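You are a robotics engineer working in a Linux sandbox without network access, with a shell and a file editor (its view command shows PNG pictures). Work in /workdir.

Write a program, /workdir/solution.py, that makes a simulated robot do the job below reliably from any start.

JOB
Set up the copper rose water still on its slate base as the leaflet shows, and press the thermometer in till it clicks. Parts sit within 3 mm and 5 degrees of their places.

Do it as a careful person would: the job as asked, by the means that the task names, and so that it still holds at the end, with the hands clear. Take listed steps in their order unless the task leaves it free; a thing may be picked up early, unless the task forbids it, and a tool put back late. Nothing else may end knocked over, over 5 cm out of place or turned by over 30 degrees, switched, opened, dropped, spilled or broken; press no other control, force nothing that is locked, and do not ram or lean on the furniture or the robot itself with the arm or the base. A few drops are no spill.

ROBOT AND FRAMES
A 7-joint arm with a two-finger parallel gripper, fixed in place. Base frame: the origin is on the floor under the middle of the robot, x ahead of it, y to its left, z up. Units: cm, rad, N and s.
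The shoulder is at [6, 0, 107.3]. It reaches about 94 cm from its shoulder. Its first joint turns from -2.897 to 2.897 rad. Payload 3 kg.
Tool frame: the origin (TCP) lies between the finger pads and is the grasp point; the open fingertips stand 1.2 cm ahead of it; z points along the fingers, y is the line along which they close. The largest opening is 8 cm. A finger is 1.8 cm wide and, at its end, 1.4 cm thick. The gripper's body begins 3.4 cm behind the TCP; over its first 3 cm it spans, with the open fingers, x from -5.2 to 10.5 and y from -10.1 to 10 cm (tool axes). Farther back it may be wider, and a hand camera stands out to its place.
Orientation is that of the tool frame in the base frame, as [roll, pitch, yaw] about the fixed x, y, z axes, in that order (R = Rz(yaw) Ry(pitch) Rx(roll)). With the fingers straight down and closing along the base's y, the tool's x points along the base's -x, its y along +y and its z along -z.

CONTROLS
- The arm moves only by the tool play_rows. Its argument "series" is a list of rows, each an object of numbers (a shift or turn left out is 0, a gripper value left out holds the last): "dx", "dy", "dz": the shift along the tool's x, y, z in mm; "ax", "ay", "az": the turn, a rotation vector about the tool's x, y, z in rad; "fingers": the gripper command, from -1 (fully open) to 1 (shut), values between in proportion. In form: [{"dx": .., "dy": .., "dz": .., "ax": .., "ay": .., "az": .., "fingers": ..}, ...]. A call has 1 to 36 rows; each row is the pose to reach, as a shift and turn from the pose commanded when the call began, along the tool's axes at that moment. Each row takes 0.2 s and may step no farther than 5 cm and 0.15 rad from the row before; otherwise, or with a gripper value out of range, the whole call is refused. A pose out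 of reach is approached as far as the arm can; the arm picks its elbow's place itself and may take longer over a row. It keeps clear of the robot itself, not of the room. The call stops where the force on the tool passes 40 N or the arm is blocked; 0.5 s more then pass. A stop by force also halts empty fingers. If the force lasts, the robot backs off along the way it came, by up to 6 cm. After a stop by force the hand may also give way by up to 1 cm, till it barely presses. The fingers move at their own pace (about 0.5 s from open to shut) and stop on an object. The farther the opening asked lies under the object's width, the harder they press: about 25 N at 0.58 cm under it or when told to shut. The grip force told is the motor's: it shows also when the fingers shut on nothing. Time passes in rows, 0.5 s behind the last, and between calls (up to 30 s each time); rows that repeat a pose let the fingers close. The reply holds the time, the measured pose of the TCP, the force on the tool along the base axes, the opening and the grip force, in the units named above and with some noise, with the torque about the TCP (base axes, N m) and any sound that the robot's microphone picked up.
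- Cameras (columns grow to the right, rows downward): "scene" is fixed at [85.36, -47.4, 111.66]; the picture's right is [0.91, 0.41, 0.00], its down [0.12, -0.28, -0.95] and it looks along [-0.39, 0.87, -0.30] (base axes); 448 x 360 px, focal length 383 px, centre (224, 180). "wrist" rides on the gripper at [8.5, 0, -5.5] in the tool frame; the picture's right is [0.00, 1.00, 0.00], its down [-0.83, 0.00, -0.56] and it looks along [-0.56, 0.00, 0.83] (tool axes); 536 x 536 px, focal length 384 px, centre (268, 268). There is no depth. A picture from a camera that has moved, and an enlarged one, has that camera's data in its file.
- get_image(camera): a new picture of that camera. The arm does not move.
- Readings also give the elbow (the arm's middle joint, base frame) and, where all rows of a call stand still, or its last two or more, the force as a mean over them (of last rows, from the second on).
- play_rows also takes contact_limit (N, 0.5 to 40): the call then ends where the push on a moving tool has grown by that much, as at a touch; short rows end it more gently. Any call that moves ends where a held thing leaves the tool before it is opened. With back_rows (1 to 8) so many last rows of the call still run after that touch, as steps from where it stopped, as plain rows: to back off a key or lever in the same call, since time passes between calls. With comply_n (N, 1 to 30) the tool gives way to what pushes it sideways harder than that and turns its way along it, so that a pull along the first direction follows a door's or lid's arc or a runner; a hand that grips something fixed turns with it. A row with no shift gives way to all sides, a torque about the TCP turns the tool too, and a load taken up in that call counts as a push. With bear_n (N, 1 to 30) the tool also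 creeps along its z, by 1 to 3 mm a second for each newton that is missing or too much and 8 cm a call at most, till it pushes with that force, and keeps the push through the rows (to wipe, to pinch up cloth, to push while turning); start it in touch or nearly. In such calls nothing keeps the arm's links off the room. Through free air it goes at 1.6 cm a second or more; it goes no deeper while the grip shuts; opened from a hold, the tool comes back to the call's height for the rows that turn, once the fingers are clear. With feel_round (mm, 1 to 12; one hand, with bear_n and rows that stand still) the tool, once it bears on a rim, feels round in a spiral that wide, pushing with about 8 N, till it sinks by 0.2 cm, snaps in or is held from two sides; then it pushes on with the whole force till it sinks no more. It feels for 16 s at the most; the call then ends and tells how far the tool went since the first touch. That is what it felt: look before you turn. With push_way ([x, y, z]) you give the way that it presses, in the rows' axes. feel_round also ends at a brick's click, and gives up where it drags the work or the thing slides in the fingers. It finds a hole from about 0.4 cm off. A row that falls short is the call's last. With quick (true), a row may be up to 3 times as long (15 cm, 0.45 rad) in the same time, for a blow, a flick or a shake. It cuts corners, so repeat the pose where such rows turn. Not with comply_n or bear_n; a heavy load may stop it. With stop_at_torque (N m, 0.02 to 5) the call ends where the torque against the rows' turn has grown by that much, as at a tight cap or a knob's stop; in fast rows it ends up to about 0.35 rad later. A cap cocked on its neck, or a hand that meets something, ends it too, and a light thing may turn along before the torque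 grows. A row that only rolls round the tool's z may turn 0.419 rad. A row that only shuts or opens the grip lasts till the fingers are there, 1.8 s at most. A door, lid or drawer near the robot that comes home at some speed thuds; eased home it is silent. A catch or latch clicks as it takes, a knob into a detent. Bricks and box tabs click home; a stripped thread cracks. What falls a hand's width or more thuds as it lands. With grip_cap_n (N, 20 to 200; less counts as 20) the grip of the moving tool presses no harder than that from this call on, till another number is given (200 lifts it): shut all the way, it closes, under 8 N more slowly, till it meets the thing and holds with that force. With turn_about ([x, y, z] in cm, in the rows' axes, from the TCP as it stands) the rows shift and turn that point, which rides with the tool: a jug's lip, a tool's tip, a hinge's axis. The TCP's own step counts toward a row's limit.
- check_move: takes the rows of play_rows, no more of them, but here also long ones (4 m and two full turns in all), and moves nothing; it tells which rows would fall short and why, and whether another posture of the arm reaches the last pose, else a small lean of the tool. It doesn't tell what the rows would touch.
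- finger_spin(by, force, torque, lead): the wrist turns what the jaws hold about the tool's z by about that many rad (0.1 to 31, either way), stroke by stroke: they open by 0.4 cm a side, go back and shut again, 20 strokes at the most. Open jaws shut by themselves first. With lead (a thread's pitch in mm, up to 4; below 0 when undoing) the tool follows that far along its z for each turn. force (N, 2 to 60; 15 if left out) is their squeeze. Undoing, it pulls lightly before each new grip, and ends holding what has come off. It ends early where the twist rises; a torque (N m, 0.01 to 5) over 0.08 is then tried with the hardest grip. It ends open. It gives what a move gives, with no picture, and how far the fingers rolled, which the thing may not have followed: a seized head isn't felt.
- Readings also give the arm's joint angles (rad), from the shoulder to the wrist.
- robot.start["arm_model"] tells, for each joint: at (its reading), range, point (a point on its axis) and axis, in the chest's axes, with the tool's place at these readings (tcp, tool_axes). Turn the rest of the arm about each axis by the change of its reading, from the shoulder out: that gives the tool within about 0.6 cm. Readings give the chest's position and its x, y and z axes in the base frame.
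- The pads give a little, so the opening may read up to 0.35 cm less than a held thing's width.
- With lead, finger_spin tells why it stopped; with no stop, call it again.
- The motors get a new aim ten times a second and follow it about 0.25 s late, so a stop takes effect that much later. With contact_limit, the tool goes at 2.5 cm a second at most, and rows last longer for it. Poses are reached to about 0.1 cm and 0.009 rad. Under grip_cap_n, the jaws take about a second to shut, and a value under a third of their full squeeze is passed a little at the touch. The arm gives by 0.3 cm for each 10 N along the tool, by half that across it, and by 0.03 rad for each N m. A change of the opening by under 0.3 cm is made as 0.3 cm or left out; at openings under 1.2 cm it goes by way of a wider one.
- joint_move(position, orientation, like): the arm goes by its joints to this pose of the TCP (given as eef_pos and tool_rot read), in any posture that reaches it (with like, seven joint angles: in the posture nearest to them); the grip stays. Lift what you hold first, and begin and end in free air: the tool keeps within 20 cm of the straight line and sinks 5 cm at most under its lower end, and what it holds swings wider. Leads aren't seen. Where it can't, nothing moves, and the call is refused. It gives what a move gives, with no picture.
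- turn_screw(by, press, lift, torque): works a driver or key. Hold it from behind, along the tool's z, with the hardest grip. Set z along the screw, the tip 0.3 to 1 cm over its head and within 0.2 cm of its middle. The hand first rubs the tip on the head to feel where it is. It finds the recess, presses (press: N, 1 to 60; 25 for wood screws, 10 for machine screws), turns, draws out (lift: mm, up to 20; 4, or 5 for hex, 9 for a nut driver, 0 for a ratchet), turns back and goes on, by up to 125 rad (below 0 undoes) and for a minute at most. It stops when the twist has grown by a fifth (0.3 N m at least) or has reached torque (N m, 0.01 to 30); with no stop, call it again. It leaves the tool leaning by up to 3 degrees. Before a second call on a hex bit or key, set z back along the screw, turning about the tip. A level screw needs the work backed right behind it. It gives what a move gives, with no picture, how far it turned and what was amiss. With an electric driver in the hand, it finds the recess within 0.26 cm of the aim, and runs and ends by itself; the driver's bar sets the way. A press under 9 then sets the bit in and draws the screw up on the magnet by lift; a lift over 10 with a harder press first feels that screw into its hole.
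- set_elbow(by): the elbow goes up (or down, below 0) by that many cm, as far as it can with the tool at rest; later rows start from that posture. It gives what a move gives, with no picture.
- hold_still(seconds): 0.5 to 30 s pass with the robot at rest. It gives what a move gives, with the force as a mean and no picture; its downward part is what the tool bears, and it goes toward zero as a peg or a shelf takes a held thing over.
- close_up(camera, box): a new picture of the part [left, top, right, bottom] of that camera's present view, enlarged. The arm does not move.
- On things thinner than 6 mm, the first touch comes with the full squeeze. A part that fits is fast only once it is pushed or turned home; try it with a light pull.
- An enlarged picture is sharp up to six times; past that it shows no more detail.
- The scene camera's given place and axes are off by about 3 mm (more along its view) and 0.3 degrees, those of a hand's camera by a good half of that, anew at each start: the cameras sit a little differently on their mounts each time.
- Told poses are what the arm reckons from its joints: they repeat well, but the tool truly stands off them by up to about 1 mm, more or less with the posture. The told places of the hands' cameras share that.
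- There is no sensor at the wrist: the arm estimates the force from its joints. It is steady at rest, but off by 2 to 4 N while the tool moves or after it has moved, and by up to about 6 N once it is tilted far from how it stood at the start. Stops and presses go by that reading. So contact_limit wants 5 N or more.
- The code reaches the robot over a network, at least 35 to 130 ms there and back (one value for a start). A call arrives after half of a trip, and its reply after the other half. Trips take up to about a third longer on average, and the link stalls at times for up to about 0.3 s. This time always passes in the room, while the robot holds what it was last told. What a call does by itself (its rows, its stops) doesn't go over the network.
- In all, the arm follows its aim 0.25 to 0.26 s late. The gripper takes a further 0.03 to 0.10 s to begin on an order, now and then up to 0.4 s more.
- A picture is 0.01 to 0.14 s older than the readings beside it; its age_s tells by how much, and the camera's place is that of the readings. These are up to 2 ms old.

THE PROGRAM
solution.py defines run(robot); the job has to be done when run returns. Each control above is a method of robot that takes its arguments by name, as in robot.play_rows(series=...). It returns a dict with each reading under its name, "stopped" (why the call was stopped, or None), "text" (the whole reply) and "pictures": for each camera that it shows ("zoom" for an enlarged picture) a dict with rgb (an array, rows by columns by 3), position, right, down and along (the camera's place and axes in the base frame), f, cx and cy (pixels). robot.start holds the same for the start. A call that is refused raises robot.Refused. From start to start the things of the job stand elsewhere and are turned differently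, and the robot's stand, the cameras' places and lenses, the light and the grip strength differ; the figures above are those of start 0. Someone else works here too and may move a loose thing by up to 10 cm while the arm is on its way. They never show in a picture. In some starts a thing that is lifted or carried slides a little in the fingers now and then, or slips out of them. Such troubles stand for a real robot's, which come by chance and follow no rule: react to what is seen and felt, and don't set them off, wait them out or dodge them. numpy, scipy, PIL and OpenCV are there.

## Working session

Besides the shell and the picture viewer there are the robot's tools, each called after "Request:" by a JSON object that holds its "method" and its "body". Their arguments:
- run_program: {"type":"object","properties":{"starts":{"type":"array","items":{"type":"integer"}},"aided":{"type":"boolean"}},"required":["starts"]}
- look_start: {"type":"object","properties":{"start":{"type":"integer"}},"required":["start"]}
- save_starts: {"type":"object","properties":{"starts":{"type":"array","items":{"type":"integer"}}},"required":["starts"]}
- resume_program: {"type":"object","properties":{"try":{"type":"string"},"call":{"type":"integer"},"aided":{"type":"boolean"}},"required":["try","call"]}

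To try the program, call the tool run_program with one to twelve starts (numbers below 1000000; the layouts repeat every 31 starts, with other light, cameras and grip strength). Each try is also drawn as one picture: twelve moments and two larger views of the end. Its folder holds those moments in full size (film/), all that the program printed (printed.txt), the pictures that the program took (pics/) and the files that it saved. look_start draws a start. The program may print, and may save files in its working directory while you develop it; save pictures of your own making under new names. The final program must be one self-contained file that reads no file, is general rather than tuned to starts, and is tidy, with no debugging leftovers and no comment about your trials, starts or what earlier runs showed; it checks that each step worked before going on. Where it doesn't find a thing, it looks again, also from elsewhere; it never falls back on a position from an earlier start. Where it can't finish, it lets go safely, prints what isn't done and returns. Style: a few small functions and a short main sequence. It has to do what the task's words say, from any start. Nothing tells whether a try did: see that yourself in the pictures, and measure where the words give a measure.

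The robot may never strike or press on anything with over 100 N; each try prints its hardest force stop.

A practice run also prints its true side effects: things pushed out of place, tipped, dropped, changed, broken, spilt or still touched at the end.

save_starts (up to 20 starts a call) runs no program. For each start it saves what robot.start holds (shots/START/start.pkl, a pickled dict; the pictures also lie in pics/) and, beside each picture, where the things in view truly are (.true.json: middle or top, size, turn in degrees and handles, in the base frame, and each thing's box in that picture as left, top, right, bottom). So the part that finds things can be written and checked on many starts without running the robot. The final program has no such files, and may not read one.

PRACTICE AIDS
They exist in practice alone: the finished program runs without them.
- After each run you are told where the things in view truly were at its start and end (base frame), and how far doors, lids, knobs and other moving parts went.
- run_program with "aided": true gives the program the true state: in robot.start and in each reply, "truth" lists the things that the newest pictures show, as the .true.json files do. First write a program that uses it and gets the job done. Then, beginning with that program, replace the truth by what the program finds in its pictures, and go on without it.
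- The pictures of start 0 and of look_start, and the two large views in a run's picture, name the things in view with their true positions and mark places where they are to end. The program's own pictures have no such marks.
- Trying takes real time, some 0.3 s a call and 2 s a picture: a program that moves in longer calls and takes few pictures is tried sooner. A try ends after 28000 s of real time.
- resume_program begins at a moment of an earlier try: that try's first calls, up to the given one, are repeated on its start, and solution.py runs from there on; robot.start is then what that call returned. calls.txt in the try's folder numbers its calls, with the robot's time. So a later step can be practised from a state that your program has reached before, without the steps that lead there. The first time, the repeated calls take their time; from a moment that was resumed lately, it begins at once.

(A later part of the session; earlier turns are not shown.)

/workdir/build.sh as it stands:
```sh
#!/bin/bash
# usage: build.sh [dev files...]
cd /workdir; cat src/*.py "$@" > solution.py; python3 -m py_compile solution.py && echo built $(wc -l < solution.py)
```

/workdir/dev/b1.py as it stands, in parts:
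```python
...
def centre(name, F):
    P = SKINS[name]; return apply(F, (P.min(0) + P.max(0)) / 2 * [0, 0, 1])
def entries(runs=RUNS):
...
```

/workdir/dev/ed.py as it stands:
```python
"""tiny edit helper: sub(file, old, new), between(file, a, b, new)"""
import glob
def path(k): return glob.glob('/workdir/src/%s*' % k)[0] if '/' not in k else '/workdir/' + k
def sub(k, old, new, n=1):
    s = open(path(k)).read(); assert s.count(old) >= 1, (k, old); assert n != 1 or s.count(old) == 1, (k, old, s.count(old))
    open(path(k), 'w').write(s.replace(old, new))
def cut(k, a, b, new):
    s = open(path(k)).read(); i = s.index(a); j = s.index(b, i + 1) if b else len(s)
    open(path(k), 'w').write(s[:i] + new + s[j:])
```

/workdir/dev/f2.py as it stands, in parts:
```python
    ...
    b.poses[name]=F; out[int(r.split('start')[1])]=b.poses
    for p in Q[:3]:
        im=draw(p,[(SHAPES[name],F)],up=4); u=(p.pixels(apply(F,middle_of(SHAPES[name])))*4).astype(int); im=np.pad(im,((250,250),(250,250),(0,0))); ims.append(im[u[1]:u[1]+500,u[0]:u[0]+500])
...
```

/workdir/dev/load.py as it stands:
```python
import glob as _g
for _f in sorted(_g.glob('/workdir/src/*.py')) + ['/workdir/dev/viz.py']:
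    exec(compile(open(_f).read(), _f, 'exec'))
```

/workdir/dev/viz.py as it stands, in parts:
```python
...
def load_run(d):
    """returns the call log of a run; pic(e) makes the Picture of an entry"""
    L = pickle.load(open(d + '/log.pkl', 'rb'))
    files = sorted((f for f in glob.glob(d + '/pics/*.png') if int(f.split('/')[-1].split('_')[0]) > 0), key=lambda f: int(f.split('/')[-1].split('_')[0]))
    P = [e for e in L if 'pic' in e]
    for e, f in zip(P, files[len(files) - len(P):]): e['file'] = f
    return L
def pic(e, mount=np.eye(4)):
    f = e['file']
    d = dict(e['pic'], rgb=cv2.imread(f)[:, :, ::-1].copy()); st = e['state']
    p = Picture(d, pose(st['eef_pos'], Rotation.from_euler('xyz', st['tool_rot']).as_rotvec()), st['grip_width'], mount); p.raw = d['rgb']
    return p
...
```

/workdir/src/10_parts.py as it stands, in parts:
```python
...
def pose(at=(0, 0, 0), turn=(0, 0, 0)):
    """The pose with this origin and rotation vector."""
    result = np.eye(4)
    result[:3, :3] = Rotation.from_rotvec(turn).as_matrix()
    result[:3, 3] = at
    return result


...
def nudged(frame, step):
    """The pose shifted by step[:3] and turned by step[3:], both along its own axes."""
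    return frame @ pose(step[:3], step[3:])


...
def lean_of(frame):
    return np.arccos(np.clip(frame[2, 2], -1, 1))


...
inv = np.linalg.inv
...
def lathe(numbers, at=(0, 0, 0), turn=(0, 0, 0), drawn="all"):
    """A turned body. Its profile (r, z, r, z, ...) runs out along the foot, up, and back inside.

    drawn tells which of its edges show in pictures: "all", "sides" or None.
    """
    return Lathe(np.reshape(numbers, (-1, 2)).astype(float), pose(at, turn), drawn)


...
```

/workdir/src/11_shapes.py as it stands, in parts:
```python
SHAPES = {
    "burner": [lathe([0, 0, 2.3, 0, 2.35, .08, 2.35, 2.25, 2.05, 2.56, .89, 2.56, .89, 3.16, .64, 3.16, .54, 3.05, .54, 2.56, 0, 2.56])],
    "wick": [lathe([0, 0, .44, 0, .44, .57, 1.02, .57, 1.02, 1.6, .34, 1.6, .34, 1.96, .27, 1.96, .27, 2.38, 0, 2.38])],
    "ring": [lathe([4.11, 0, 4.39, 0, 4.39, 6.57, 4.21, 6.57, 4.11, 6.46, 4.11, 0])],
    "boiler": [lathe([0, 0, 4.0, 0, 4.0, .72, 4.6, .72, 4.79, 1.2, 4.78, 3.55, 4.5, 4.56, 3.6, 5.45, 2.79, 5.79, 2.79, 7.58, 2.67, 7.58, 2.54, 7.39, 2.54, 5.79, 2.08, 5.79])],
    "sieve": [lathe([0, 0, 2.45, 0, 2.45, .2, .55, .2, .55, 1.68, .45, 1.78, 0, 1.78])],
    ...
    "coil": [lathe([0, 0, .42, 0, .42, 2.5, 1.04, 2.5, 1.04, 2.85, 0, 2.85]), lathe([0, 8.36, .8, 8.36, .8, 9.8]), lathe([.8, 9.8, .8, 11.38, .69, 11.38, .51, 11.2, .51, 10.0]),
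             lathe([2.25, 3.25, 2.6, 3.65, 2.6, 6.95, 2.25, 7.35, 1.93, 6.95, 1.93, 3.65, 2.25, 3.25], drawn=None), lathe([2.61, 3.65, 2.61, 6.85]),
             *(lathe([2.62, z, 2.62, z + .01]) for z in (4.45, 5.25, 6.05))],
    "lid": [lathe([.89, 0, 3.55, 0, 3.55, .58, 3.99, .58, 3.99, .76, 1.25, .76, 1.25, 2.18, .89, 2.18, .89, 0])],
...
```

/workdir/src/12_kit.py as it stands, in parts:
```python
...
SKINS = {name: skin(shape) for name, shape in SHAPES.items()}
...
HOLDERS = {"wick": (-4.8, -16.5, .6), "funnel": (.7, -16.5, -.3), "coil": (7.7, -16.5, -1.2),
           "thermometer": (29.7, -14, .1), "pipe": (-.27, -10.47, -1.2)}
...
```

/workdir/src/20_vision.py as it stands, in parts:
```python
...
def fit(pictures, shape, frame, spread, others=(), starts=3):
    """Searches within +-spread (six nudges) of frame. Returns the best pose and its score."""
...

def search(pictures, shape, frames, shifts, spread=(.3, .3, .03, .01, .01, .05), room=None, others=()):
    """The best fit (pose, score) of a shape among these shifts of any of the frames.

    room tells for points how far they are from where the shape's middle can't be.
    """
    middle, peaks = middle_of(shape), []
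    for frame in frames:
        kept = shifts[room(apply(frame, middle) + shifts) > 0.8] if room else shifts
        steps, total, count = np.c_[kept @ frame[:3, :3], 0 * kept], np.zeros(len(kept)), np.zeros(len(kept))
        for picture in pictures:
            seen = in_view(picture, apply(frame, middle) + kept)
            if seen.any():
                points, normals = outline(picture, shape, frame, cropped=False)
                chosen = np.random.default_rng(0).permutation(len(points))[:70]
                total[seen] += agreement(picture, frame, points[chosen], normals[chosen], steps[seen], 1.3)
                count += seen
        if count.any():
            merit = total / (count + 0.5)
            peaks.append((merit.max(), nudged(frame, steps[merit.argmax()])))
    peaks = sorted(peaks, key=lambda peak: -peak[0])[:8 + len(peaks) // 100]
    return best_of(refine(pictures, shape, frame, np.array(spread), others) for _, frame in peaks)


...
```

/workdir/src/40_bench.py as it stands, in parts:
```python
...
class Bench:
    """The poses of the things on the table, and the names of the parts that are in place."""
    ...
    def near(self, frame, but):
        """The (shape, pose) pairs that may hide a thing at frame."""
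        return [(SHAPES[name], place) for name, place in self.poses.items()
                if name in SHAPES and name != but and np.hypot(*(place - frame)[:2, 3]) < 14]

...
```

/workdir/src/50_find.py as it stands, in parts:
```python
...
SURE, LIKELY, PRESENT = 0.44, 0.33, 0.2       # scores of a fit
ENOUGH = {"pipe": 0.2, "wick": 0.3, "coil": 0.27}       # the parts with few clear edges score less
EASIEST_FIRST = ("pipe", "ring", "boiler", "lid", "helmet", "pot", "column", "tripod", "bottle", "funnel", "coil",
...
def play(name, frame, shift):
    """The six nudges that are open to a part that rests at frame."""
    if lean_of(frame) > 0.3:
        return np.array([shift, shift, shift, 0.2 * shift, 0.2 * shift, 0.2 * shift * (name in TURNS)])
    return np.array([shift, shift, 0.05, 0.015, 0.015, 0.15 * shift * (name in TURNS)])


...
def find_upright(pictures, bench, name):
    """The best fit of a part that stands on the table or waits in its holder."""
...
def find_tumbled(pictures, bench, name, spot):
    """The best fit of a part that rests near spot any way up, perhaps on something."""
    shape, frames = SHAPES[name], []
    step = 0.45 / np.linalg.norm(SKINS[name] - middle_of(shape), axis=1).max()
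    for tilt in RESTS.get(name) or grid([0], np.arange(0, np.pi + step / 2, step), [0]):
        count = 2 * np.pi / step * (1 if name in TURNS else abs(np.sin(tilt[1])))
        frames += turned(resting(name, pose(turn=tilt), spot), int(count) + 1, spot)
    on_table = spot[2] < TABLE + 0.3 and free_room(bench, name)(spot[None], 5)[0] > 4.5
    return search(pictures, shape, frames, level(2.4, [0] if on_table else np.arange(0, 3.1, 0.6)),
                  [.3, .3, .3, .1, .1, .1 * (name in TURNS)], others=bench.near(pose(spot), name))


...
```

View /workdir/pics/m.png

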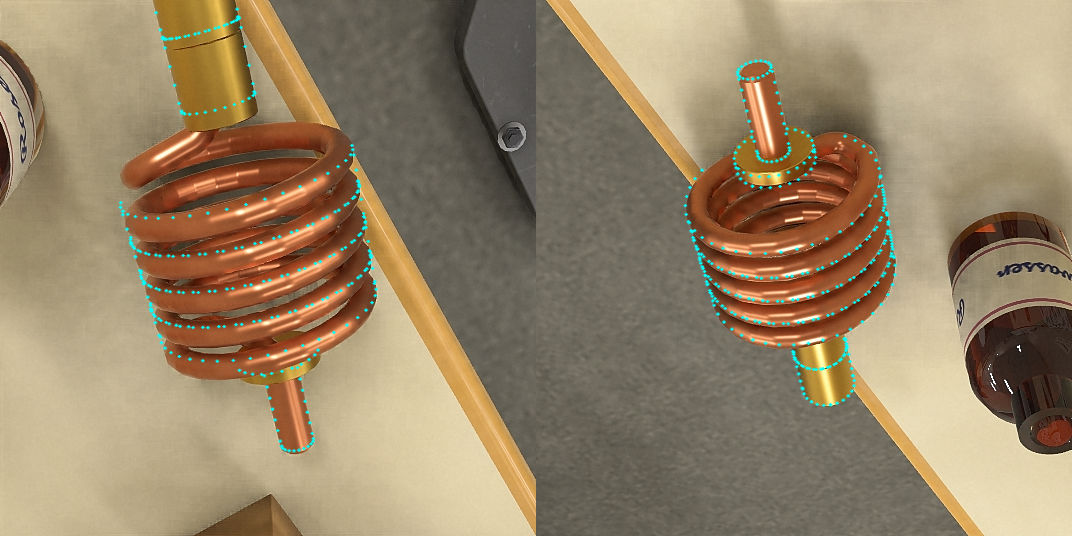

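```bash
cd /workdir && cat dev/b1.py; cat dev/b3.py | head -40; cat runs/015_start0/note.txt | sed -n '/^coil/,/^lid/p'
```

```text
exec(open('/workdir/dev/load.py').read())
import sys
RUNS = sorted(glob.glob('runs/015_*') + glob.glob('runs/014_*'))
def centre(name, F):
    P = SKINS[name]; return apply(F, (P.min(0) + P.max(0)) / 2 * [0, 0, 1])
def entries(runs=RUNS):
    for r in runs:
        for e in load_run(r):
            if 'fit' in e and e['truth']:
                kind, name = e['tag'].split(); t = [x for x in e['truth'] if x['name'] == LONG[name]]
                if not t or t[0]['tilt'] > 2: continue
                t = t[0]; c = np.array(t['centre'], float)
                if name == 'tripod': c[:2] = true_pose(t)[:2, 3]
                if kind == 'see': kind = 'seat' if np.hypot(*(e['guess'] - e['poses']['slate'])[:2, 3]) < 8.2 and e['guess'][2, 3] > 75.7 else 'pick'
                yield r, e, kind, name, t, c
if __name__ == '__main__':
    out = {}
    for r, e, kind, name, t, c in entries():
        st = e['state']; R = Rotation.from_euler('xyz', st['tool_rot']).as_matrix(); h = np.arctan2(-R[0, 1], R[1, 1])
        d = centre(name, e['fit']) - c
        d[2] = e['fit'][2, 3] - t['foot_top_z'][0]
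        if np.abs(d).max() < 0.5: out.setdefault((name, kind), []).append(Rotation.from_rotvec([0, 0, -h]).apply(d))
    for n in KIT:
        print('%-12s' % n, *['%s n%2d %s sd%s' % (k, len(out[n, k]), np.mean(out[n, k], 0).round(2), np.std(out[n, k], 0).round(2)) for k in ('pick', 'grip', 'seat') if (n, k) in out])
exec(open('/workdir/dev/b1.py').read().split("if __name__")[0])
out = {}
for r, e, kind, name, t, c in entries():
    if kind != 'seat': continue
    st = e['state']; R = Rotation.from_euler('xyz', st['tool_rot']).as_matrix(); h = np.arctan2(-R[0, 1], R[1, 1])
    p = pic(e, e['mount']); b = Bench(); b.poses = e['poses']; o = b.near(e['guess'], name)
    A, s = fit([p], SHAPES[name], e['guess'], [.15, .15, .15, .03, .03, .02 * (name in TURNS)], o)
    Bf, s2 = fit([p], SHAPES[name], e['guess'], [.2, .2, .02, .003, .003, .02 * (name in TURNS)], o)
    for k, F in (('free', A), ('pin', Bf)):
        d = apply(F, KIT[name].height * UP) - c; d[2] = F[2, 3] - t['foot_top_z'][0]
        if np.abs(d).max() < 0.5: out.setdefault((name, k), []).append(np.r_[Rotation.from_rotvec([0, 0, -h]).apply(d), s if k == 'free' else s2])
    out.setdefault((name, 'z'), []).append(e['guess'][2, 3] - t['foot_top_z'][0])
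for n in KIT: print('%-12s' % n, *['%s %s sd%s' % (k, np.mean(out[n, k], 0).round(2), np.std(out[n, k], 0)[:2].round(2)) for k in ('free', 'pin')], 'nominal z err %.2f' % np.mean(out[n, 'z']))
coil #265 t476/521 q3 0.2
 cost 0.0 tilt 0
 see#269 0.51 d[ 0.15  0.19 -0.03] e[ 0.05  0.08 -0.06] t0/0.9
 grip#275 w1.60 d[ 0.01  0.02 -0.06][-0.01 -0.   -0.01] e[ 0.04  0.13 -0.03] t0/1.2
 grip#277 w1.60 d[-0.02  0.05 -0.02][ 0.01  0.01 -0.01] e[ 0.03  0.12 -0.04] t1/0.6
 lower#280 h0.01 F[0. 0. 2.] 
 see#283 0.44 d[-0.07 -0.13 -0.11] e[ 0.03  0.06 -0.13] t0/0.4
lid #283 t508/553 q3 0.2
```

```bash
cd /workdir && cat > /tmp/q4.py <<'E'
exec(open('/workdir/dev/b1.py').read().split("if __name__")[0])
base=SHAPES['coil']
V={'a':base,'b':base[:5],'c':base[:4]+[base[4]._replace(drawn='sides')],'d':base[:4]}
data=[(r,e,kind,t,c) for r,e,kind,name,t,c in entries() if name=='coil']
out=pickle.load(open('dev/lying.pkl','rb')); FL=out[26]['coil']
L = load_run('runs/008_start26'); m=pickle.load(open('dev/mounts.pkl','rb')); print(type(m), m.keys() if isinstance(m,dict) else '')
mm=[v for k,v in m.items() if '26' in str(k)][0]; mm=mm if np.shape(mm)==(4,4) else nudged(np.eye(4),mm)
P=[pic(e,mm) for e in L if 'pic' in e and e['tag']=='coil']
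L = load_run('runs/010_start26'); cal = pickle.load(open('dev/cal.pkl', 'rb')); mount=cal['runs/010_start26'][1]
Q=[pic(e,mount) for e in L if 'pic' in e and e['n'] in (2,18)]
for k,shape in V.items():
    res={}
    for r,e,kind,t,c in data:
        p=pic(e,e['mount'])
        if kind=='grip':
            G=inv(p.tool)@e['guess']; sh=[b._replace(frame=G@b.frame) for b in shape]
            F,s=fit([p],sh,p.tool,[.06, .03, .04, .01, .02, .015]); F=F@G
        else:
            b=Bench(); b.poses=e['poses']
            F,s=fit([p],shape,e['guess'],play('coil',e['guess'],.5) if kind=='pick' else [.15,.15,.15,.03,.03,0],b.near(e['guess'],'coil'))
        d=centre('coil',F)-c
        res.setdefault(kind,[]).append([np.hypot(*d[:2]),d[2],np.degrees(lean_of(F)),s])
    print(k,*['%s n%d mean%s max%s mins%.2f'%(kk,len(v),np.mean(v,0).round(2),np.abs(v).max(0)[:3].round(2),np.min(v,0)[3]) for kk,v in res.items()],sep='\n   ')
    for pics in ([P[0]],[P[1]],P,[Q[0]],[Q[1]]):
        F,s=fit(pics,shape,FL,[.5,.5,.5,.1,.1,0]); print('   lying',(centre('coil',F)-[41.8,7,76.4]).round(2),'%.1f %.2f'%(np.degrees(lean_of(F)),s))
E
python3 /tmp/q4.py
```

```text
<class 'dict'> dict_keys(['runs/008_start26', 'runs/008_start23'])
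a
   pick n10 mean[ 0.08 -0.02  0.29  0.57] max[0.16 0.04 1.17] mins0.50
   grip n20 mean[ 0.13 -0.06  0.74  0.49] max[0.27 0.19 1.78] mins0.39
   seat n10 mean[ 0.13 -0.07  0.68  0.47] max[0.25 0.14 1.52] mins0.43
   lying [-0.01 -0.05 -0.19] 94.8 0.39
   lying [-0.02  0.1   0.25] 90.3 0.55
   lying [ 0.04 -0.11  0.04] 90.2 0.44
   lying [ 0.03 -0.13 -0.18] 93.4 0.39
   lying [ 0.05 -0.15 -0.1 ] 93.4 0.35
b
   pick n10 mean[ 0.08 -0.03  0.21  0.54] max[0.17 0.07 0.77] mins0.50
   grip n20 mean[ 0.09 -0.05  1.01  0.48] max[0.23 0.16 2.02] mins0.30
   seat n10 mean[ 0.1  -0.07  0.57  0.51] max[0.18 0.15 1.3 ] mins0.47
   lying [ 0.04 -0.18  0.03] 89.0 0.40
   lying [-0.    0.06  0.18] 89.8 0.52
   lying [ 0.04 -0.12 -0.05] 89.1 0.45
   lying [ 0.55  0.12 -0.03] 92.2 0.25
   lying [ 0.06 -0.21 -0.45] 89.0 0.31
c
   pick n10 mean[ 0.08 -0.02  0.17  0.55] max[0.17 0.05 0.34] mins0.49
   grip n20 mean[ 0.07 -0.06  1.05  0.49] max[0.14 0.16 2.12] mins0.23
   seat n10 mean[ 0.08 -0.06  0.51  0.51] max[0.16 0.16 0.89] mins0.47
   lying [ 0.04 -0.16 -0.05] 89.5 0.41
   lying [ 0.02 -0.01  0.09] 89.6 0.54
   lying [ 0.05 -0.16 -0.08] 89.1 0.47
   lying [ 0.03 -0.17 -0.29] 88.1 0.28
   lying [ 0.05 -0.15 -0.23] 90.9 0.31
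d
   pick n10 mean[ 0.08 -0.02  0.23  0.52] max[0.2  0.06 0.69] mins0.46
   grip n20 mean[ 0.1  -0.05  1.29  0.45] max[0.23 0.16 2.19] mins0.30
   seat n10 mean[ 0.09 -0.1   0.58  0.52] max[0.15 0.2  0.87] mins0.50
   lying [ 0.13  0.16 -1.01] 95.8 0.34
   lying [ 0.02 -0.    0.1 ] 89.6 0.51
   lying [ 0.05 -0.15 -0.08] 89.1 0.46
   lying [ 0.05 -0.15 -0.25] 88.0 0.30
   lying [ 0.09 -0.13 -0.16] 90.0 0.30
```

```bash
cd /workdir && cat > dev/f3.py <<'E'
"""survey scores of the coil for several models, and the best wrong score when it is masked"""
exec(open('/workdir/dev/load.py').read())
base=SHAPES['coil']
V={'a':base,'b':base[:5],'c':base[:4]+[base[4]._replace(drawn='sides')]}
for r in sorted(glob.glob('runs/015*')+glob.glob('runs/014*')):
    L=load_run(r); S=[e for e in L if 'poses' in e][0]; P=[pic(e,S['mount']) for e in L if e['name']=='get_image' and e['n']<S['n']][-9:-1] if 0 else None
    first=[e for e in L if 'poses' in e][0]; E=[e for e in L if e['name']=='get_image' and e['n']<first['n']]
    P=[pic(e,first['mount']) for e in E[6:14]]
    true=[x for e in L if e['truth'] for x in e['truth'] if x['name']=='cooling coil'][0]['centre']
    line=r[5:]+' n%d'%len(E)
    for k,shape in V.items():
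        SHAPES['coil']=shape; b=Bench(); b.poses={n:p for n,p in first['poses'].items() if n not in ('coil','burner','basket','sieve','thermometer','wick')}
        F,s=find_upright(P,b,'coil'); d=np.hypot(*(F[:2,3]-true[:2]))
        b.poses['wick']=pose((*true[:2],74)); SK=SKINS['wick']; SKINS['wick']=SKINS['boiler']
        H=HOLDERS.pop('coil'); F2,s2=find_upright(P,b,'coil'); HOLDERS['coil']=H; SKINS['wick']=SK
        line+=' | %s %.2f d%.1f wrong %.2f'%(k,s,d,s2)
    print(line,flush=True)
E
python3 dev/f3.py
```

```text
014_start13 n15 | a 0.45 d0.1 wrong 0.23 | b 0.49 d0.1 wrong 0.19 | c 0.47 d0.1 wrong 0.23
014_start4 n16 | a 0.47 d0.0 wrong 0.23 | b 0.49 d0.0 wrong 0.15 | c 0.45 d0.0 wrong 0.14
014_start9 n17 | a 0.42 d0.1 wrong 0.20 | b 0.45 d0.0 wrong 0.17 | c 0.37 d0.1 wrong 0.24
015_start0 n16 | a 0.46 d0.1 wrong 0.31 | b 0.49 d0.0 wrong 0.26 | c 0.48 d0.0 wrong 0.21
015_start1 n15 | a 0.45 d0.1 wrong 0.29 | b 0.49 d0.1 wrong 0.21 | c 0.46 d0.1 wrong 0.21
015_start10 n15 | a 0.38 d0.2 wrong 0.26 | b 0.46 d0.1 wrong 0.17 | c 0.43 d0.1 wrong 0.21
015_start2 n15 | a 0.45 d0.2 wrong 0.32 | b 0.47 d0.2 wrong 0.26 | c 0.43 d0.2 wrong 0.24
015_start3 n15 | a 0.46 d0.1 wrong 0.32 | b 0.48 d0.1 wrong 0.26 | c 0.50 d0.1 wrong 0.25
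015_start6 n15 | a 0.46 d0.0 wrong 0.28 | b 0.48 d0.0 wrong 0.27 | c 0.45 d0.0 wrong 0.29
015_start7 n17 | a 0.47 d0.0 wrong 0.18 | b 0.54 d0.1 wrong 0.19 | c 0.51 d0.1 wrong 0.17
015_start8 n15 | a 0.45 d0.2 wrong 0.28 | b 0.50 d0.2 wrong 0.24 | c 0.48 d0.1 wrong 0.32
```

```bash
cd /workdir && python3 - <<'E'
import sys; sys.path.insert(0,'dev')
from ed import *
sub('11',''', lathe([2.61, 3.65, 2.61, 6.85]),
             *(lathe([2.62, z, 2.62, z + .01]) for z in (4.45, 5.25, 6.05))],''',''', lathe([2.61, 3.65, 2.61, 6.85])],''')
sub('50','ENOUGH = {"pipe": 0.2, "wick": 0.3, "coil": 0.27}','ENOUGH = {"pipe": 0.2, "wick": 0.3}')
sub('20','room=None, others=()):\n    """The best fit (pose, score) of a shape among','room=None, others=(), blur=1.3):\n    """The best fit (pose, score) of a shape among')
sub('20','steps[seen], 1.3)','steps[seen], blur)')
sub('50','others=bench.near(pose(spot), name))','others=bench.near(pose(spot), name), blur=2)')
E
sed -i 's/^    for p in Q\[:3\]:/    for p in []:/; s/^montage.*//; s/^pickle.dump.*//' dev/f2.py; python3 dev/f2.py; ./build.sh dev/log.py dev/e7.py
```

```text
010_start26 [41.8, 7.0, 76.4] 90 [array([41.4,  5.9, 74. ]), array([41.3, 10. , 74. ]), array([45.3,  7. , 74. ]), array([44.5,  2.9, 74. ])]
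2 0.2213598159164554 [42.29   8.015 79.585] 162.51924977461687 [ 0.27  -0.132 -0.954] 73.91750263692107 33s
010_start29 [44.7, -1.1, 75.3] 61 [array([46. , -0.7, 74. ]), array([58.5, -0.5, 74. ])]
2 0.5325024663060168 [44.669 -1.109 75.242] 60.780563591047134 [-0.87  -0.067  0.488] 73.85375589161843 11s
009_start5 [50.8, 28.6, 75.3] 61 [array([51.6, 28.3, 74. ]), array([48.9, 31.3, 74. ]), array([53.2, 32. , 74. ]), array([42. , 40.7, 74. ])]
3 0.5073736305829056 [50.811 28.572 75.31 ] 61.10565309353076 [ 0.593 -0.644  0.483] 73.93036174227545 12s
built 1250
```

Request:
{"method": "run_program", "body": {"starts": [26,29,5,16,25,30,8,3], "aided": true}}

```text
start 26: the program ran to its end; ended at 4059 s after 1112 calls; force stops 0; side effects: none; picture: runs/018_start26/film.png
truly, at the start (base frame, cm): spirit burner middle [50.2, 47.9, 75.6], turned 55.0 degrees; wick holder middle [29.5, 27.4, 77.7], turned -45.0 degrees; stove ring middle [25.6, 48.6, 77.3], turned -57.0 degrees; copper boiler middle [34.1, 60.2, 77.8], turned 171.0 degrees; sieve plate middle [9.4, 47.4, 74.9], turned -141.0 degrees; copper column middle [18.6, 69.2, 77.1], turned 157.0 degrees; petal basket middle [-0.2, 56.5, 76.8], turned 2.0 degrees; copper helmet middle [17.6, 56.5, 77.1], turned -55.0 degrees; rose water bottle middle [48.8, 6.2, 77.4], turned -115.0 degrees; steel funnel middle [25.7, 24.1, 76.0], turned -34.0 degrees; tripod middle [64.1, 25.3, 80.2], turned 125.0 degrees; cooler pot middle [54.3, 15.8, 77.9], turned -38.0 degrees; cooling coil middle [41.8, 7.0, 76.4], turned 25.0 degrees; cooler lid middle [74.8, 1.8, 75.1], turned -164.0 degrees; swan neck pipe middle [37.0, 28.5, 78.5], turned -45.0 degrees; dial thermometer middle [58.6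, -1.0, 75.3], turned -19.0 degrees
truly, at the end (base frame, cm): stove ring middle [39.1, 41.2, 79.1], turned -73.0 degrees; copper boiler middle [39.1, 41.2, 85.4], turned 171.0 degrees; copper column middle [39.1, 41.2, 91.3], turned 127.0 degrees; copper helmet middle [39.1, 41.2, 96.5], turned -70.0 degrees; rose water bottle middle [50.1, 30.3, 79.2], turned -147.0 degrees; steel funnel middle [50.0, 30.3, 83.1], turned -4.0 degrees; tripod middle [50.2, 29.9, 82.0], turned -165.0 degrees; cooler pot middle [50.1, 30.4, 91.1], turned -23.0 degrees; cooling coil middle [50.1, 30.4, 91.9], turned 111.0 degrees; cooler lid middle [50.1, 30.4, 95.5], turned -133.0 degrees; swan neck pipe middle [44.5, 35.8, 100.2], turned -44.0 degrees; dial thermometer middle [44.5, 35.8, 104.4], turned 43.0 degrees; slate base middle [44.4, 35.9, 75.5], turned -45.0 degrees
spirit burner: it slipped out of the fingers
spirit burner: it can't be set down as it is held
spirit burner: it can't be set down as it is held
calls 1112 time 6130

start 29: the program ran to its end; ended at 624 s after 334 calls; force stops 0; side effects: none; picture: runs/018_start29/film.png
truly, at the start (base frame, cm): spirit burner middle [63.7, 31.0, 75.6], turned 101.0 degrees; wick holder middle [50.3, 3.5, 77.7], turned -90.0 degrees; stove ring middle [60.1, 21.8, 77.3], turned -91.0 degrees; copper boiler middle [76.7, 27.2, 77.8], turned 138.0 degrees; sieve plate middle [49.2, 19.9, 74.9], turned 87.0 degrees; copper column middle [79.0, 43.0, 77.1], turned -80.0 degrees; petal basket middle [47.0, 29.4, 76.8], turned 76.0 degrees; copper helmet middle [48.6, 38.7, 77.1], turned -173.0 degrees; rose water bottle middle [57.7, -40.0, 77.4], turned -33.0 degrees; steel funnel middle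 [44.7, -1.1, 75.3], turned 33.0 degrees; tripod middle [73.1, -26.0, 80.2], turned -159.0 degrees; cooler pot middle [59.9, -26.6, 77.9], turned 92.0 degrees; cooling coil middle [53.8, -14.2, 79.7], turned -1.0 degrees; cooler lid middle [71.0, -46.4, 75.1], turned 118.0 degrees; swan neck pipe middle [56.3, -1.0, 78.5], turned -90.0 degrees; dial thermometer middle [43.8, -15.2, 75.3], turned -161.0 degrees
truly, at the end (base frame, cm): stove ring middle [66.8, 6.4, 79.1], turned -107.0 degrees; copper boiler middle [66.8, 6.5, 85.4], turned 121.0 degrees; copper column middle [66.8, 6.4, 91.3], turned 129.0 degrees; copper helmet middle [66.9, 6.4, 96.5], turned 156.0 degrees; rose water bottle middle [66.9, -9.0, 79.2], turned 74.0 degrees; steel funnel middle [66.8, -9.0, 83.1], turned -31.0 degrees; tripod middle [67.3, -9.0, 82.0], turned -90.0 degrees; cooler pot middle [66.8, -9.0, 91.1], turned -177.0 degrees; cooling coil middle [66.9, -9.1, 91.9], turned 15.0 degrees; cooler lid middle [66.9, -9.1, 95.5], turned 58.0 degrees; swan neck pipe middle [66.9, -1.4, 100.2], turned -90.0 degrees; dial thermometer middle [66.9, -1.4, 104.4], turned -145.0 degrees; slate base middle [66.8, -1.0, 75.5], turned -90.0 degrees
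calls 334 time 978

start 5: the program ran to its end; ended at 661 s after 349 calls; force stops 0; side effects: none; picture: runs/018_start5/film.png
truly, at the start (base frame, cm): spirit burner middle [21.7, 47.7, 75.6], turned 169.0 degrees; wick holder middle [33.1, 38.0, 77.7], turned -45.0 degrees; stove ring middle [29.2, 59.6, 77.3], turned -45.0 degrees; copper boiler middle [35.4, 71.5, 77.8], turned 126.0 degrees; sieve plate middle [26.3, 40.4, 74.9], turned 148.0 degrees; copper column middle [11.0, 78.0, 77.1], turned -7.0 degrees; petal basket middle [8.1, 60.1, 76.8], turned 31.0 degrees; copper helmet middle [19.4, 65.6, 77.1], turned 36.0 degrees; rose water bottle middle [54.7, 13.6, 77.4], turned 61.0 degrees; steel funnel middle [50.8, 28.6, 75.3], turned -156.0 degrees; tripod middle [77.2, 40.5, 80.2], turned -82.0 degrees; cooler pot middle [60.6, 25.5, 77.9], turned -161.0 degrees; cooling coil middle [57.3, 58.8, 79.7], turned 9.0 degrees; cooler lid middle [79.7, 18.3, 75.1], turned -21.0 degrees; swan neck pipe middle [40.5, 39.1, 78.5], turned -45.0 degrees; dial thermometer middle [63.8, 11.6, 75.3], turned 140.0 degrees
truly, at the end (base frame, cm): stove ring middle [42.7, 51.9, 79.1], turned -61.0 degrees; copper boiler middle [42.7, 51.8, 85.4], turned 110.0 degrees; copper column middle [42.7, 51.9, 91.3], turned -37.0 degrees; copper helmet middle [42.8, 51.9, 96.5], turned 20.0 degrees; rose water bottle middle [53.6, 40.9, 79.2], turned 122.0 degrees; steel funnel middle [53.5, 40.9, 83.1], turned 9.0 degrees; tripod middle [54.0, 41.2, 82.0], turned -45.0 degrees; cooler pot middle [53.6, 40.9, 91.1], turned -160.0 degrees; cooling coil middle [53.7, 40.9, 91.9], turned 7.0 degrees; cooler lid middle [53.7, 40.9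, 95.5], turned 11.0 degrees; swan neck pipe middle [48.2, 46.3, 100.2], turned -45.0 degrees; dial thermometer middle [48.2, 46.3, 104.4], turned -161.0 degrees; slate base middle [47.9, 46.5, 75.5], turned -45.0 degrees
calls 349 time 977

start 16: the program ran to its end; ended at 613 s after 332 calls; force stops 0; side effects: none; picture: runs/018_start16/film.png
truly, at the start (base frame, cm): spirit burner middle [32.1, 27.4, 75.6], turned 105.0 degrees; wick holder middle [35.3, -6.5, 77.7], turned -90.0 degrees; stove ring middle [48.0, 17.1, 77.3], turned 169.0 degrees; copper boiler middle [60.6, 14.2, 77.8], turned -89.0 degrees; sieve plate middle [29.9, 0.7, 74.9], turned 112.0 degrees; copper column middle [67.0, 29.0, 77.1], turned -160.0 degrees; petal basket middle [33.8, 16.1, 76.8], turned -177.0 degrees; copper helmet middle [43.0, 29.1, 77.1], turned -30.0 degrees; rose water bottle middle [63.6, -27.3, 77.4], turned -7.0 degrees; steel funnel middle [37.4, 2.6, 76.0], turned 94.0 degrees; tripod middle [77.6, -40.9, 80.2], turned -136.0 degrees; cooler pot middle [46.5, -33.0, 77.9], turned -84.0 degrees; cooling coil middle [41.7, -42.6, 79.7], turned -31.0 degrees; cooler lid middle [29.7, -41.7, 75.1], turned 44.0 degrees; swan neck pipe middle [41.3, -11.0, 78.5], turned -90.0 degrees; dial thermometer middle [40.1, -24.8, 75.3], turned 10.0 degrees
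truly, at the end (base frame, cm): stove ring middle [51.8, -3.6, 79.1], turned 140.0 degrees; copper boiler middle [51.8, -3.6, 85.4], turned -107.0 degrees; copper column middle [51.9, -3.6, 91.3], turned 141.0 degrees; copper helmet middle [51.8, -3.6, 96.5], turned -75.0 degrees; rose water bottle middle [51.8, -18.9, 79.2], turned 127.0 degrees; steel funnel middle [51.8, -19.0, 83.1], turned 64.0 degrees; tripod middle [52.3, -19.1, 82.0], turned -90.0 degrees; cooler pot middle [51.8, -19.1, 91.1], turned -144.0 degrees; cooling coil middle [51.8, -19.2, 91.9], turned -2.0 degrees; cooler lid middle [51.9, -19.1, 95.5], turned 88.0 degrees; swan neck pipe middle [51.8, -11.4, 100.2], turned -90.0 degrees; dial thermometer middle [51.8, -11.4, 104.4], turned 10.0 degrees; slate base middle [51.8, -11.0, 75.5], turned -90.0 degrees
calls 332 time 834

start 25: the program ran to its end; ended at 1224 s after 393 calls; force stops 0; side effects: none; picture: runs/018_start25/film.png
truly, at the start (base frame, cm): spirit burner middle [43.5, 17.0, 75.6], turned -158.0 degrees; wick holder middle [45.3, 8.5, 77.7], turned -90.0 degrees; stove ring middle [52.5, 29.3, 77.3], turned 140.0 degrees; copper boiler middle [70.5, 26.5, 77.8], turned -78.0 degrees; sieve plate middle [40.9, 2.0, 74.9], turned -75.0 degrees; copper column middle [67.8, 39.9, 77.1], turned 68.0 degrees; petal basket middle [88.7, 29.9, 76.8], turned 6.0 degrees; copper helmet middle [51.3, 45.7, 77.1], turned 46.0 degrees; rose water bottle middle [43.8, -33.7, 77.4], turned 9.0 degrees; steel funnel middle [54.1, -15.2, 76.0], turned -149.0 degrees; tripod middle [71.3, -20.7, 80.2], turned -85.0 degrees; cooler pot middle [76.2, -32.3, 77.9], turned -9.0 degrees; cooling coil middle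 [45.1, -8.8, 79.7], turned 169.0 degrees; cooler lid middle [55.7, -28.1, 75.1], turned 103.0 degrees; swan neck pipe middle [51.3, 4.0, 78.5], turned -90.0 degrees; dial thermometer middle [47.0, -21.1, 75.3], turned 87.0 degrees
truly, at the end (base frame, cm): stove ring middle [61.8, 11.4, 79.1], turned 108.0 degrees; copper boiler middle [61.9, 11.4, 85.4], turned -94.0 degrees; sieve plate middle [61.9, 11.4, 88.3], turned -30.0 degrees; copper column middle [61.9, 11.4, 91.3], turned 49.0 degrees; petal basket middle [88.7, 29.9, 76.8], turned 6.0 degrees; copper helmet middle [51.3, 45.7, 77.1], turned 46.0 degrees; rose water bottle middle [43.8, -33.7, 77.4], turned 9.0 degrees; steel funnel middle [54.1, -15.2, 76.0], turned -149.0 degrees; tripod middle [71.3, -20.7, 80.2], turned -85.0 degrees; cooler pot middle [76.2, -32.3, 77.9], turned -9.0 degrees; cooling coil middle [45.1, -8.8, 79.7], turned 169.0 degrees; cooler lid middle [55.7, -28.1, 75.1], turned 103.0 degrees; swan neck pipe middle [51.3, 4.0, 78.5], turned -90.0 degrees; dial thermometer middle [47.0, -21.1, 75.3], turned 87.0 degrees; slate base middle [61.8, 4.0, 75.5], turned -90.0 degrees; leaflet middle [88.7, 4.1, 87.3], turned -87.0 degrees
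stove ring: it slipped out of the fingers
petal basket: there is no way to grip it
petal basket: it is not where it was
petal basket: there is no way to grip it
petal basket: the fingers did not close on it
petal basket: there is no way to grip it
petal basket: the fingers did not close on it
Stopped: the arm did not get where it was sent. Not fitted: petal basket, helmet, bottle, funnel, tripod, cooler pot, cooling coil, cooler lid, swan neck pipe, thermometer
calls 393 time 1555

start 30: the program ran to its end; ended at 561 s after 322 calls; force stops 0; side effects: none; picture: runs/018_start30/film.png
truly, at the start (base frame, cm): spirit burner middle [21.0, 40.9, 75.6], turned -49.0 degrees; wick holder middle [33.1, 31.0, 77.7], turned -45.0 degrees; stove ring middle [14.8, 50.4, 77.3], turned 46.0 degrees; copper boiler middle [36.8, 65.0, 77.8], turned -64.0 degrees; sieve plate middle [25.8, 34.0, 74.9], turned 84.0 degrees; copper column middle [37.5, 83.7, 77.1], turned 41.0 degrees; petal basket middle [9.5, 62.9, 76.8], turned -65.0 degrees; copper helmet middle [27.9, 56.6, 77.1], turned 63.0 degrees; rose water bottle middle [61.6, 16.8, 77.4], turned 128.0 degrees; steel funnel middle [66.2, 44.5, 76.0], turned 129.0 degrees; tripod middle [71.7, 34.2, 80.2], turned 45.0 degrees; cooler pot middle [67.1, 23.3, 77.9], turned -49.0 degrees; cooling coil middle [73.6, 8.7, 79.7], turned 43.0 degrees; cooler lid middle [81.3, 20.6, 75.1], turned 62.0 degrees; swan neck pipe middle [40.5, 32.0, 78.5], turned -45.0 degrees; dial thermometer middle [52.1, 10.7, 75.3], turned -29.0 degrees
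truly, at the end (base frame, cm): stove ring middle [42.6, 44.8, 79.1], turned 15.0 degrees; copper boiler middle [42.7, 44.8, 85.4], turned -70.0 degrees; copper column middle [42.7, 44.9, 91.3], turned -120.0 degrees; copper helmet middle [42.8, 44.8, 96.5], turned 37.0 degrees; rose water bottle middle [53.6, 33.9, 79.2], turned -171.0 degrees; steel funnel middle [53.6, 33.8, 83.1], turned 69.0 degrees; tripod middle [53.2, 34.0, 82.0], turned 75.0 degrees; cooler pot middle [53.7, 33.9, 91.1], turned 8.0 degrees; cooling coil middle [53.7, 33.9, 91.9], turned 73.0 degrees; cooler lid middle [53.7, 34.0, 95.5], turned 93.0 degrees; swan neck pipe middle [48.2, 39.4, 100.2], turned -45.0 degrees; dial thermometer middle [48.2, 39.4, 104.4], turned 3.0 degrees; slate base middle [47.9, 39.5, 75.5], turned -45.0 degrees
calls 322 time 903

start 8: the program ran to its end; ended at 628 s after 345 calls; force stops 0; side effects: none; picture: runs/018_start8/film.png
truly, at the start (base frame, cm): spirit burner middle [19.1, 32.9, 75.6], turned -41.0 degrees; wick holder middle [29.6, 27.4, 77.7], turned -45.0 degrees; stove ring middle [27.5, 51.1, 77.3], turned -43.0 degrees; copper boiler middle [34.5, 61.3, 77.8], turned -122.0 degrees; sieve plate middle [15.7, 59.2, 74.9], turned 137.0 degrees; copper column middle [8.2, 67.4, 77.1], turned 28.0 degrees; petal basket middle [14.4, 43.0, 76.8], turned -66.0 degrees; copper helmet middle [20.1, 77.3, 77.1], turned -13.0 degrees; rose water bottle middle [58.3, 42.7, 77.4], turned -113.0 degrees; steel funnel middle [33.4, 23.5, 77.5], turned -45.0 degrees; tripod middle [74.4, 33.3, 80.2], turned 22.0 degrees; cooler pot middle [49.0, 7.7, 77.9], turned 170.0 degrees; cooling coil middle [60.9, 20.5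, 79.7], turned -152.0 degrees; cooler lid middle [62.7, -2.9, 75.1], turned -16.0 degrees; swan neck pipe middle [37.0, 28.5, 78.5], turned -45.0 degrees; dial thermometer middle [78.4, 16.3, 75.3], turned 155.0 degrees
truly, at the end (base frame, cm): stove ring middle [39.1, 41.3, 79.1], turned -58.0 degrees; copper boiler middle [39.1, 41.2, 85.4], turned -121.0 degrees; copper column middle [39.2, 41.2, 91.3], turned -4.0 degrees; copper helmet middle [39.1, 41.3, 96.5], turned -31.0 degrees; rose water bottle middle [50.1, 30.2, 79.2], turned -171.0 degrees; steel funnel middle [50.1, 30.3, 83.1], turned 14.0 degrees; tripod middle [49.7, 30.4, 82.0], turned 75.0 degrees; cooler pot middle [50.1, 30.3, 91.1], turned -145.0 degrees; cooling coil middle [50.1, 30.3, 91.9], turned -106.0 degrees; cooler lid middle [50.2, 30.3, 95.5], turned 14.0 degrees; swan neck pipe middle [44.5, 35.8, 100.2], turned -45.0 degrees; dial thermometer middle [44.5, 35.8, 104.4], turned -176.0 degrees; slate base middle [44.4, 35.9, 75.5], turned -45.0 degrees
spirit burner: it is not where it was
calls 345 time 851

start 3: the program ran to its end; ended at 548 s after 214 calls; force stops 0; side effects: none; picture: runs/018_start3/film.png
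truly, at the start (base frame, cm): spirit burner middle [29.2, 49.0, 75.6], turned -174.0 degrees; wick holder middle [36.6, 41.6, 77.7], turned -45.0 degrees; stove ring middle [30.2, 64.4, 77.3], turned -73.0 degrees; copper boiler middle [46.9, 77.2, 77.8], turned -52.0 degrees; sieve plate middle [38.5, 31.8, 74.9], turned -135.0 degrees; copper column middle [34.6, 84.5, 77.1], turned 57.0 degrees; petal basket middle [10.7, 66.1, 76.8], turned 76.0 degrees; copper helmet middle [16.2, 75.4, 77.1], turned -19.0 degrees; rose water bottle middle [65.9, 13.3, 77.4], turned -126.0 degrees; steel funnel middle [50.4, 19.8, 76.0], turned -160.0 degrees; tripod middle [76.0, 43.5, 80.2], turned -140.0 degrees; cooler pot middle [60.4, 24.4, 77.9], turned 96.0 degrees; cooling coil middle [45.2, 28.4, 79.7], turned -143.0 degrees; cooler lid middle [79.4, 20.6, 75.1], turned 46.0 degrees; swan neck pipe middle [44.0, 42.7, 78.5], turned -45.0 degrees; dial thermometer middle [72.5, 15.6, 75.3], turned 154.0 degrees
truly, at the end (base frame, cm): spirit burner middle [46.2, 55.5, 77.4], turned 172.0 degrees; wick holder middle [46.2, 55.5, 79.7], turned -16.0 degrees; stove ring middle [46.2, 55.4, 79.1], turned -88.0 degrees; copper boiler middle [55.0, 76.4, 77.8], turned -53.0 degrees; sieve plate middle [38.5, 31.8, 74.9], turned -135.0 degrees; copper column middle [34.6, 84.5, 77.1], turned 57.0 degrees; petal basket middle [10.7, 66.1, 76.8], turned 76.0 degrees; copper helmet middle [16.2, 75.4, 77.1], turned -19.0 degrees; rose water bottle middle [65.9, 13.3, 77.4], turned -126.0 degrees; steel funnel middle [50.4, 19.8, 76.0], turned -160.0 degrees; tripod middle [76.0, 43.5, 80.2], turned -140.0 degrees; cooler pot middle [60.4, 24.4, 77.9], turned 96.0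 degrees; cooling coil middle [45.2, 28.4, 79.7], turned -143.0 degrees; cooler lid middle [79.4, 20.6, 75.1], turned 46.0 degrees; swan neck pipe middle [44.0, 42.7, 78.5], turned -45.0 degrees; dial thermometer middle [72.5, 15.6, 75.3], turned 154.0 degrees
boiler: the fingers did not close on it
boiler: there is no way to grip it
boiler: there is no way to grip it
boiler: there is no way to grip it
boiler: there is no way to grip it
boiler: there is no way to grip it
boiler: there is no way to grip it
Stopped: the boiler could not be fitted. Not fitted: boiler, sieve plate, column, petal basket, helmet, bottle, funnel, tripod, cooler pot, cooling coil, cooler lid, swan neck pipe, thermometer
calls 214 time 766
```

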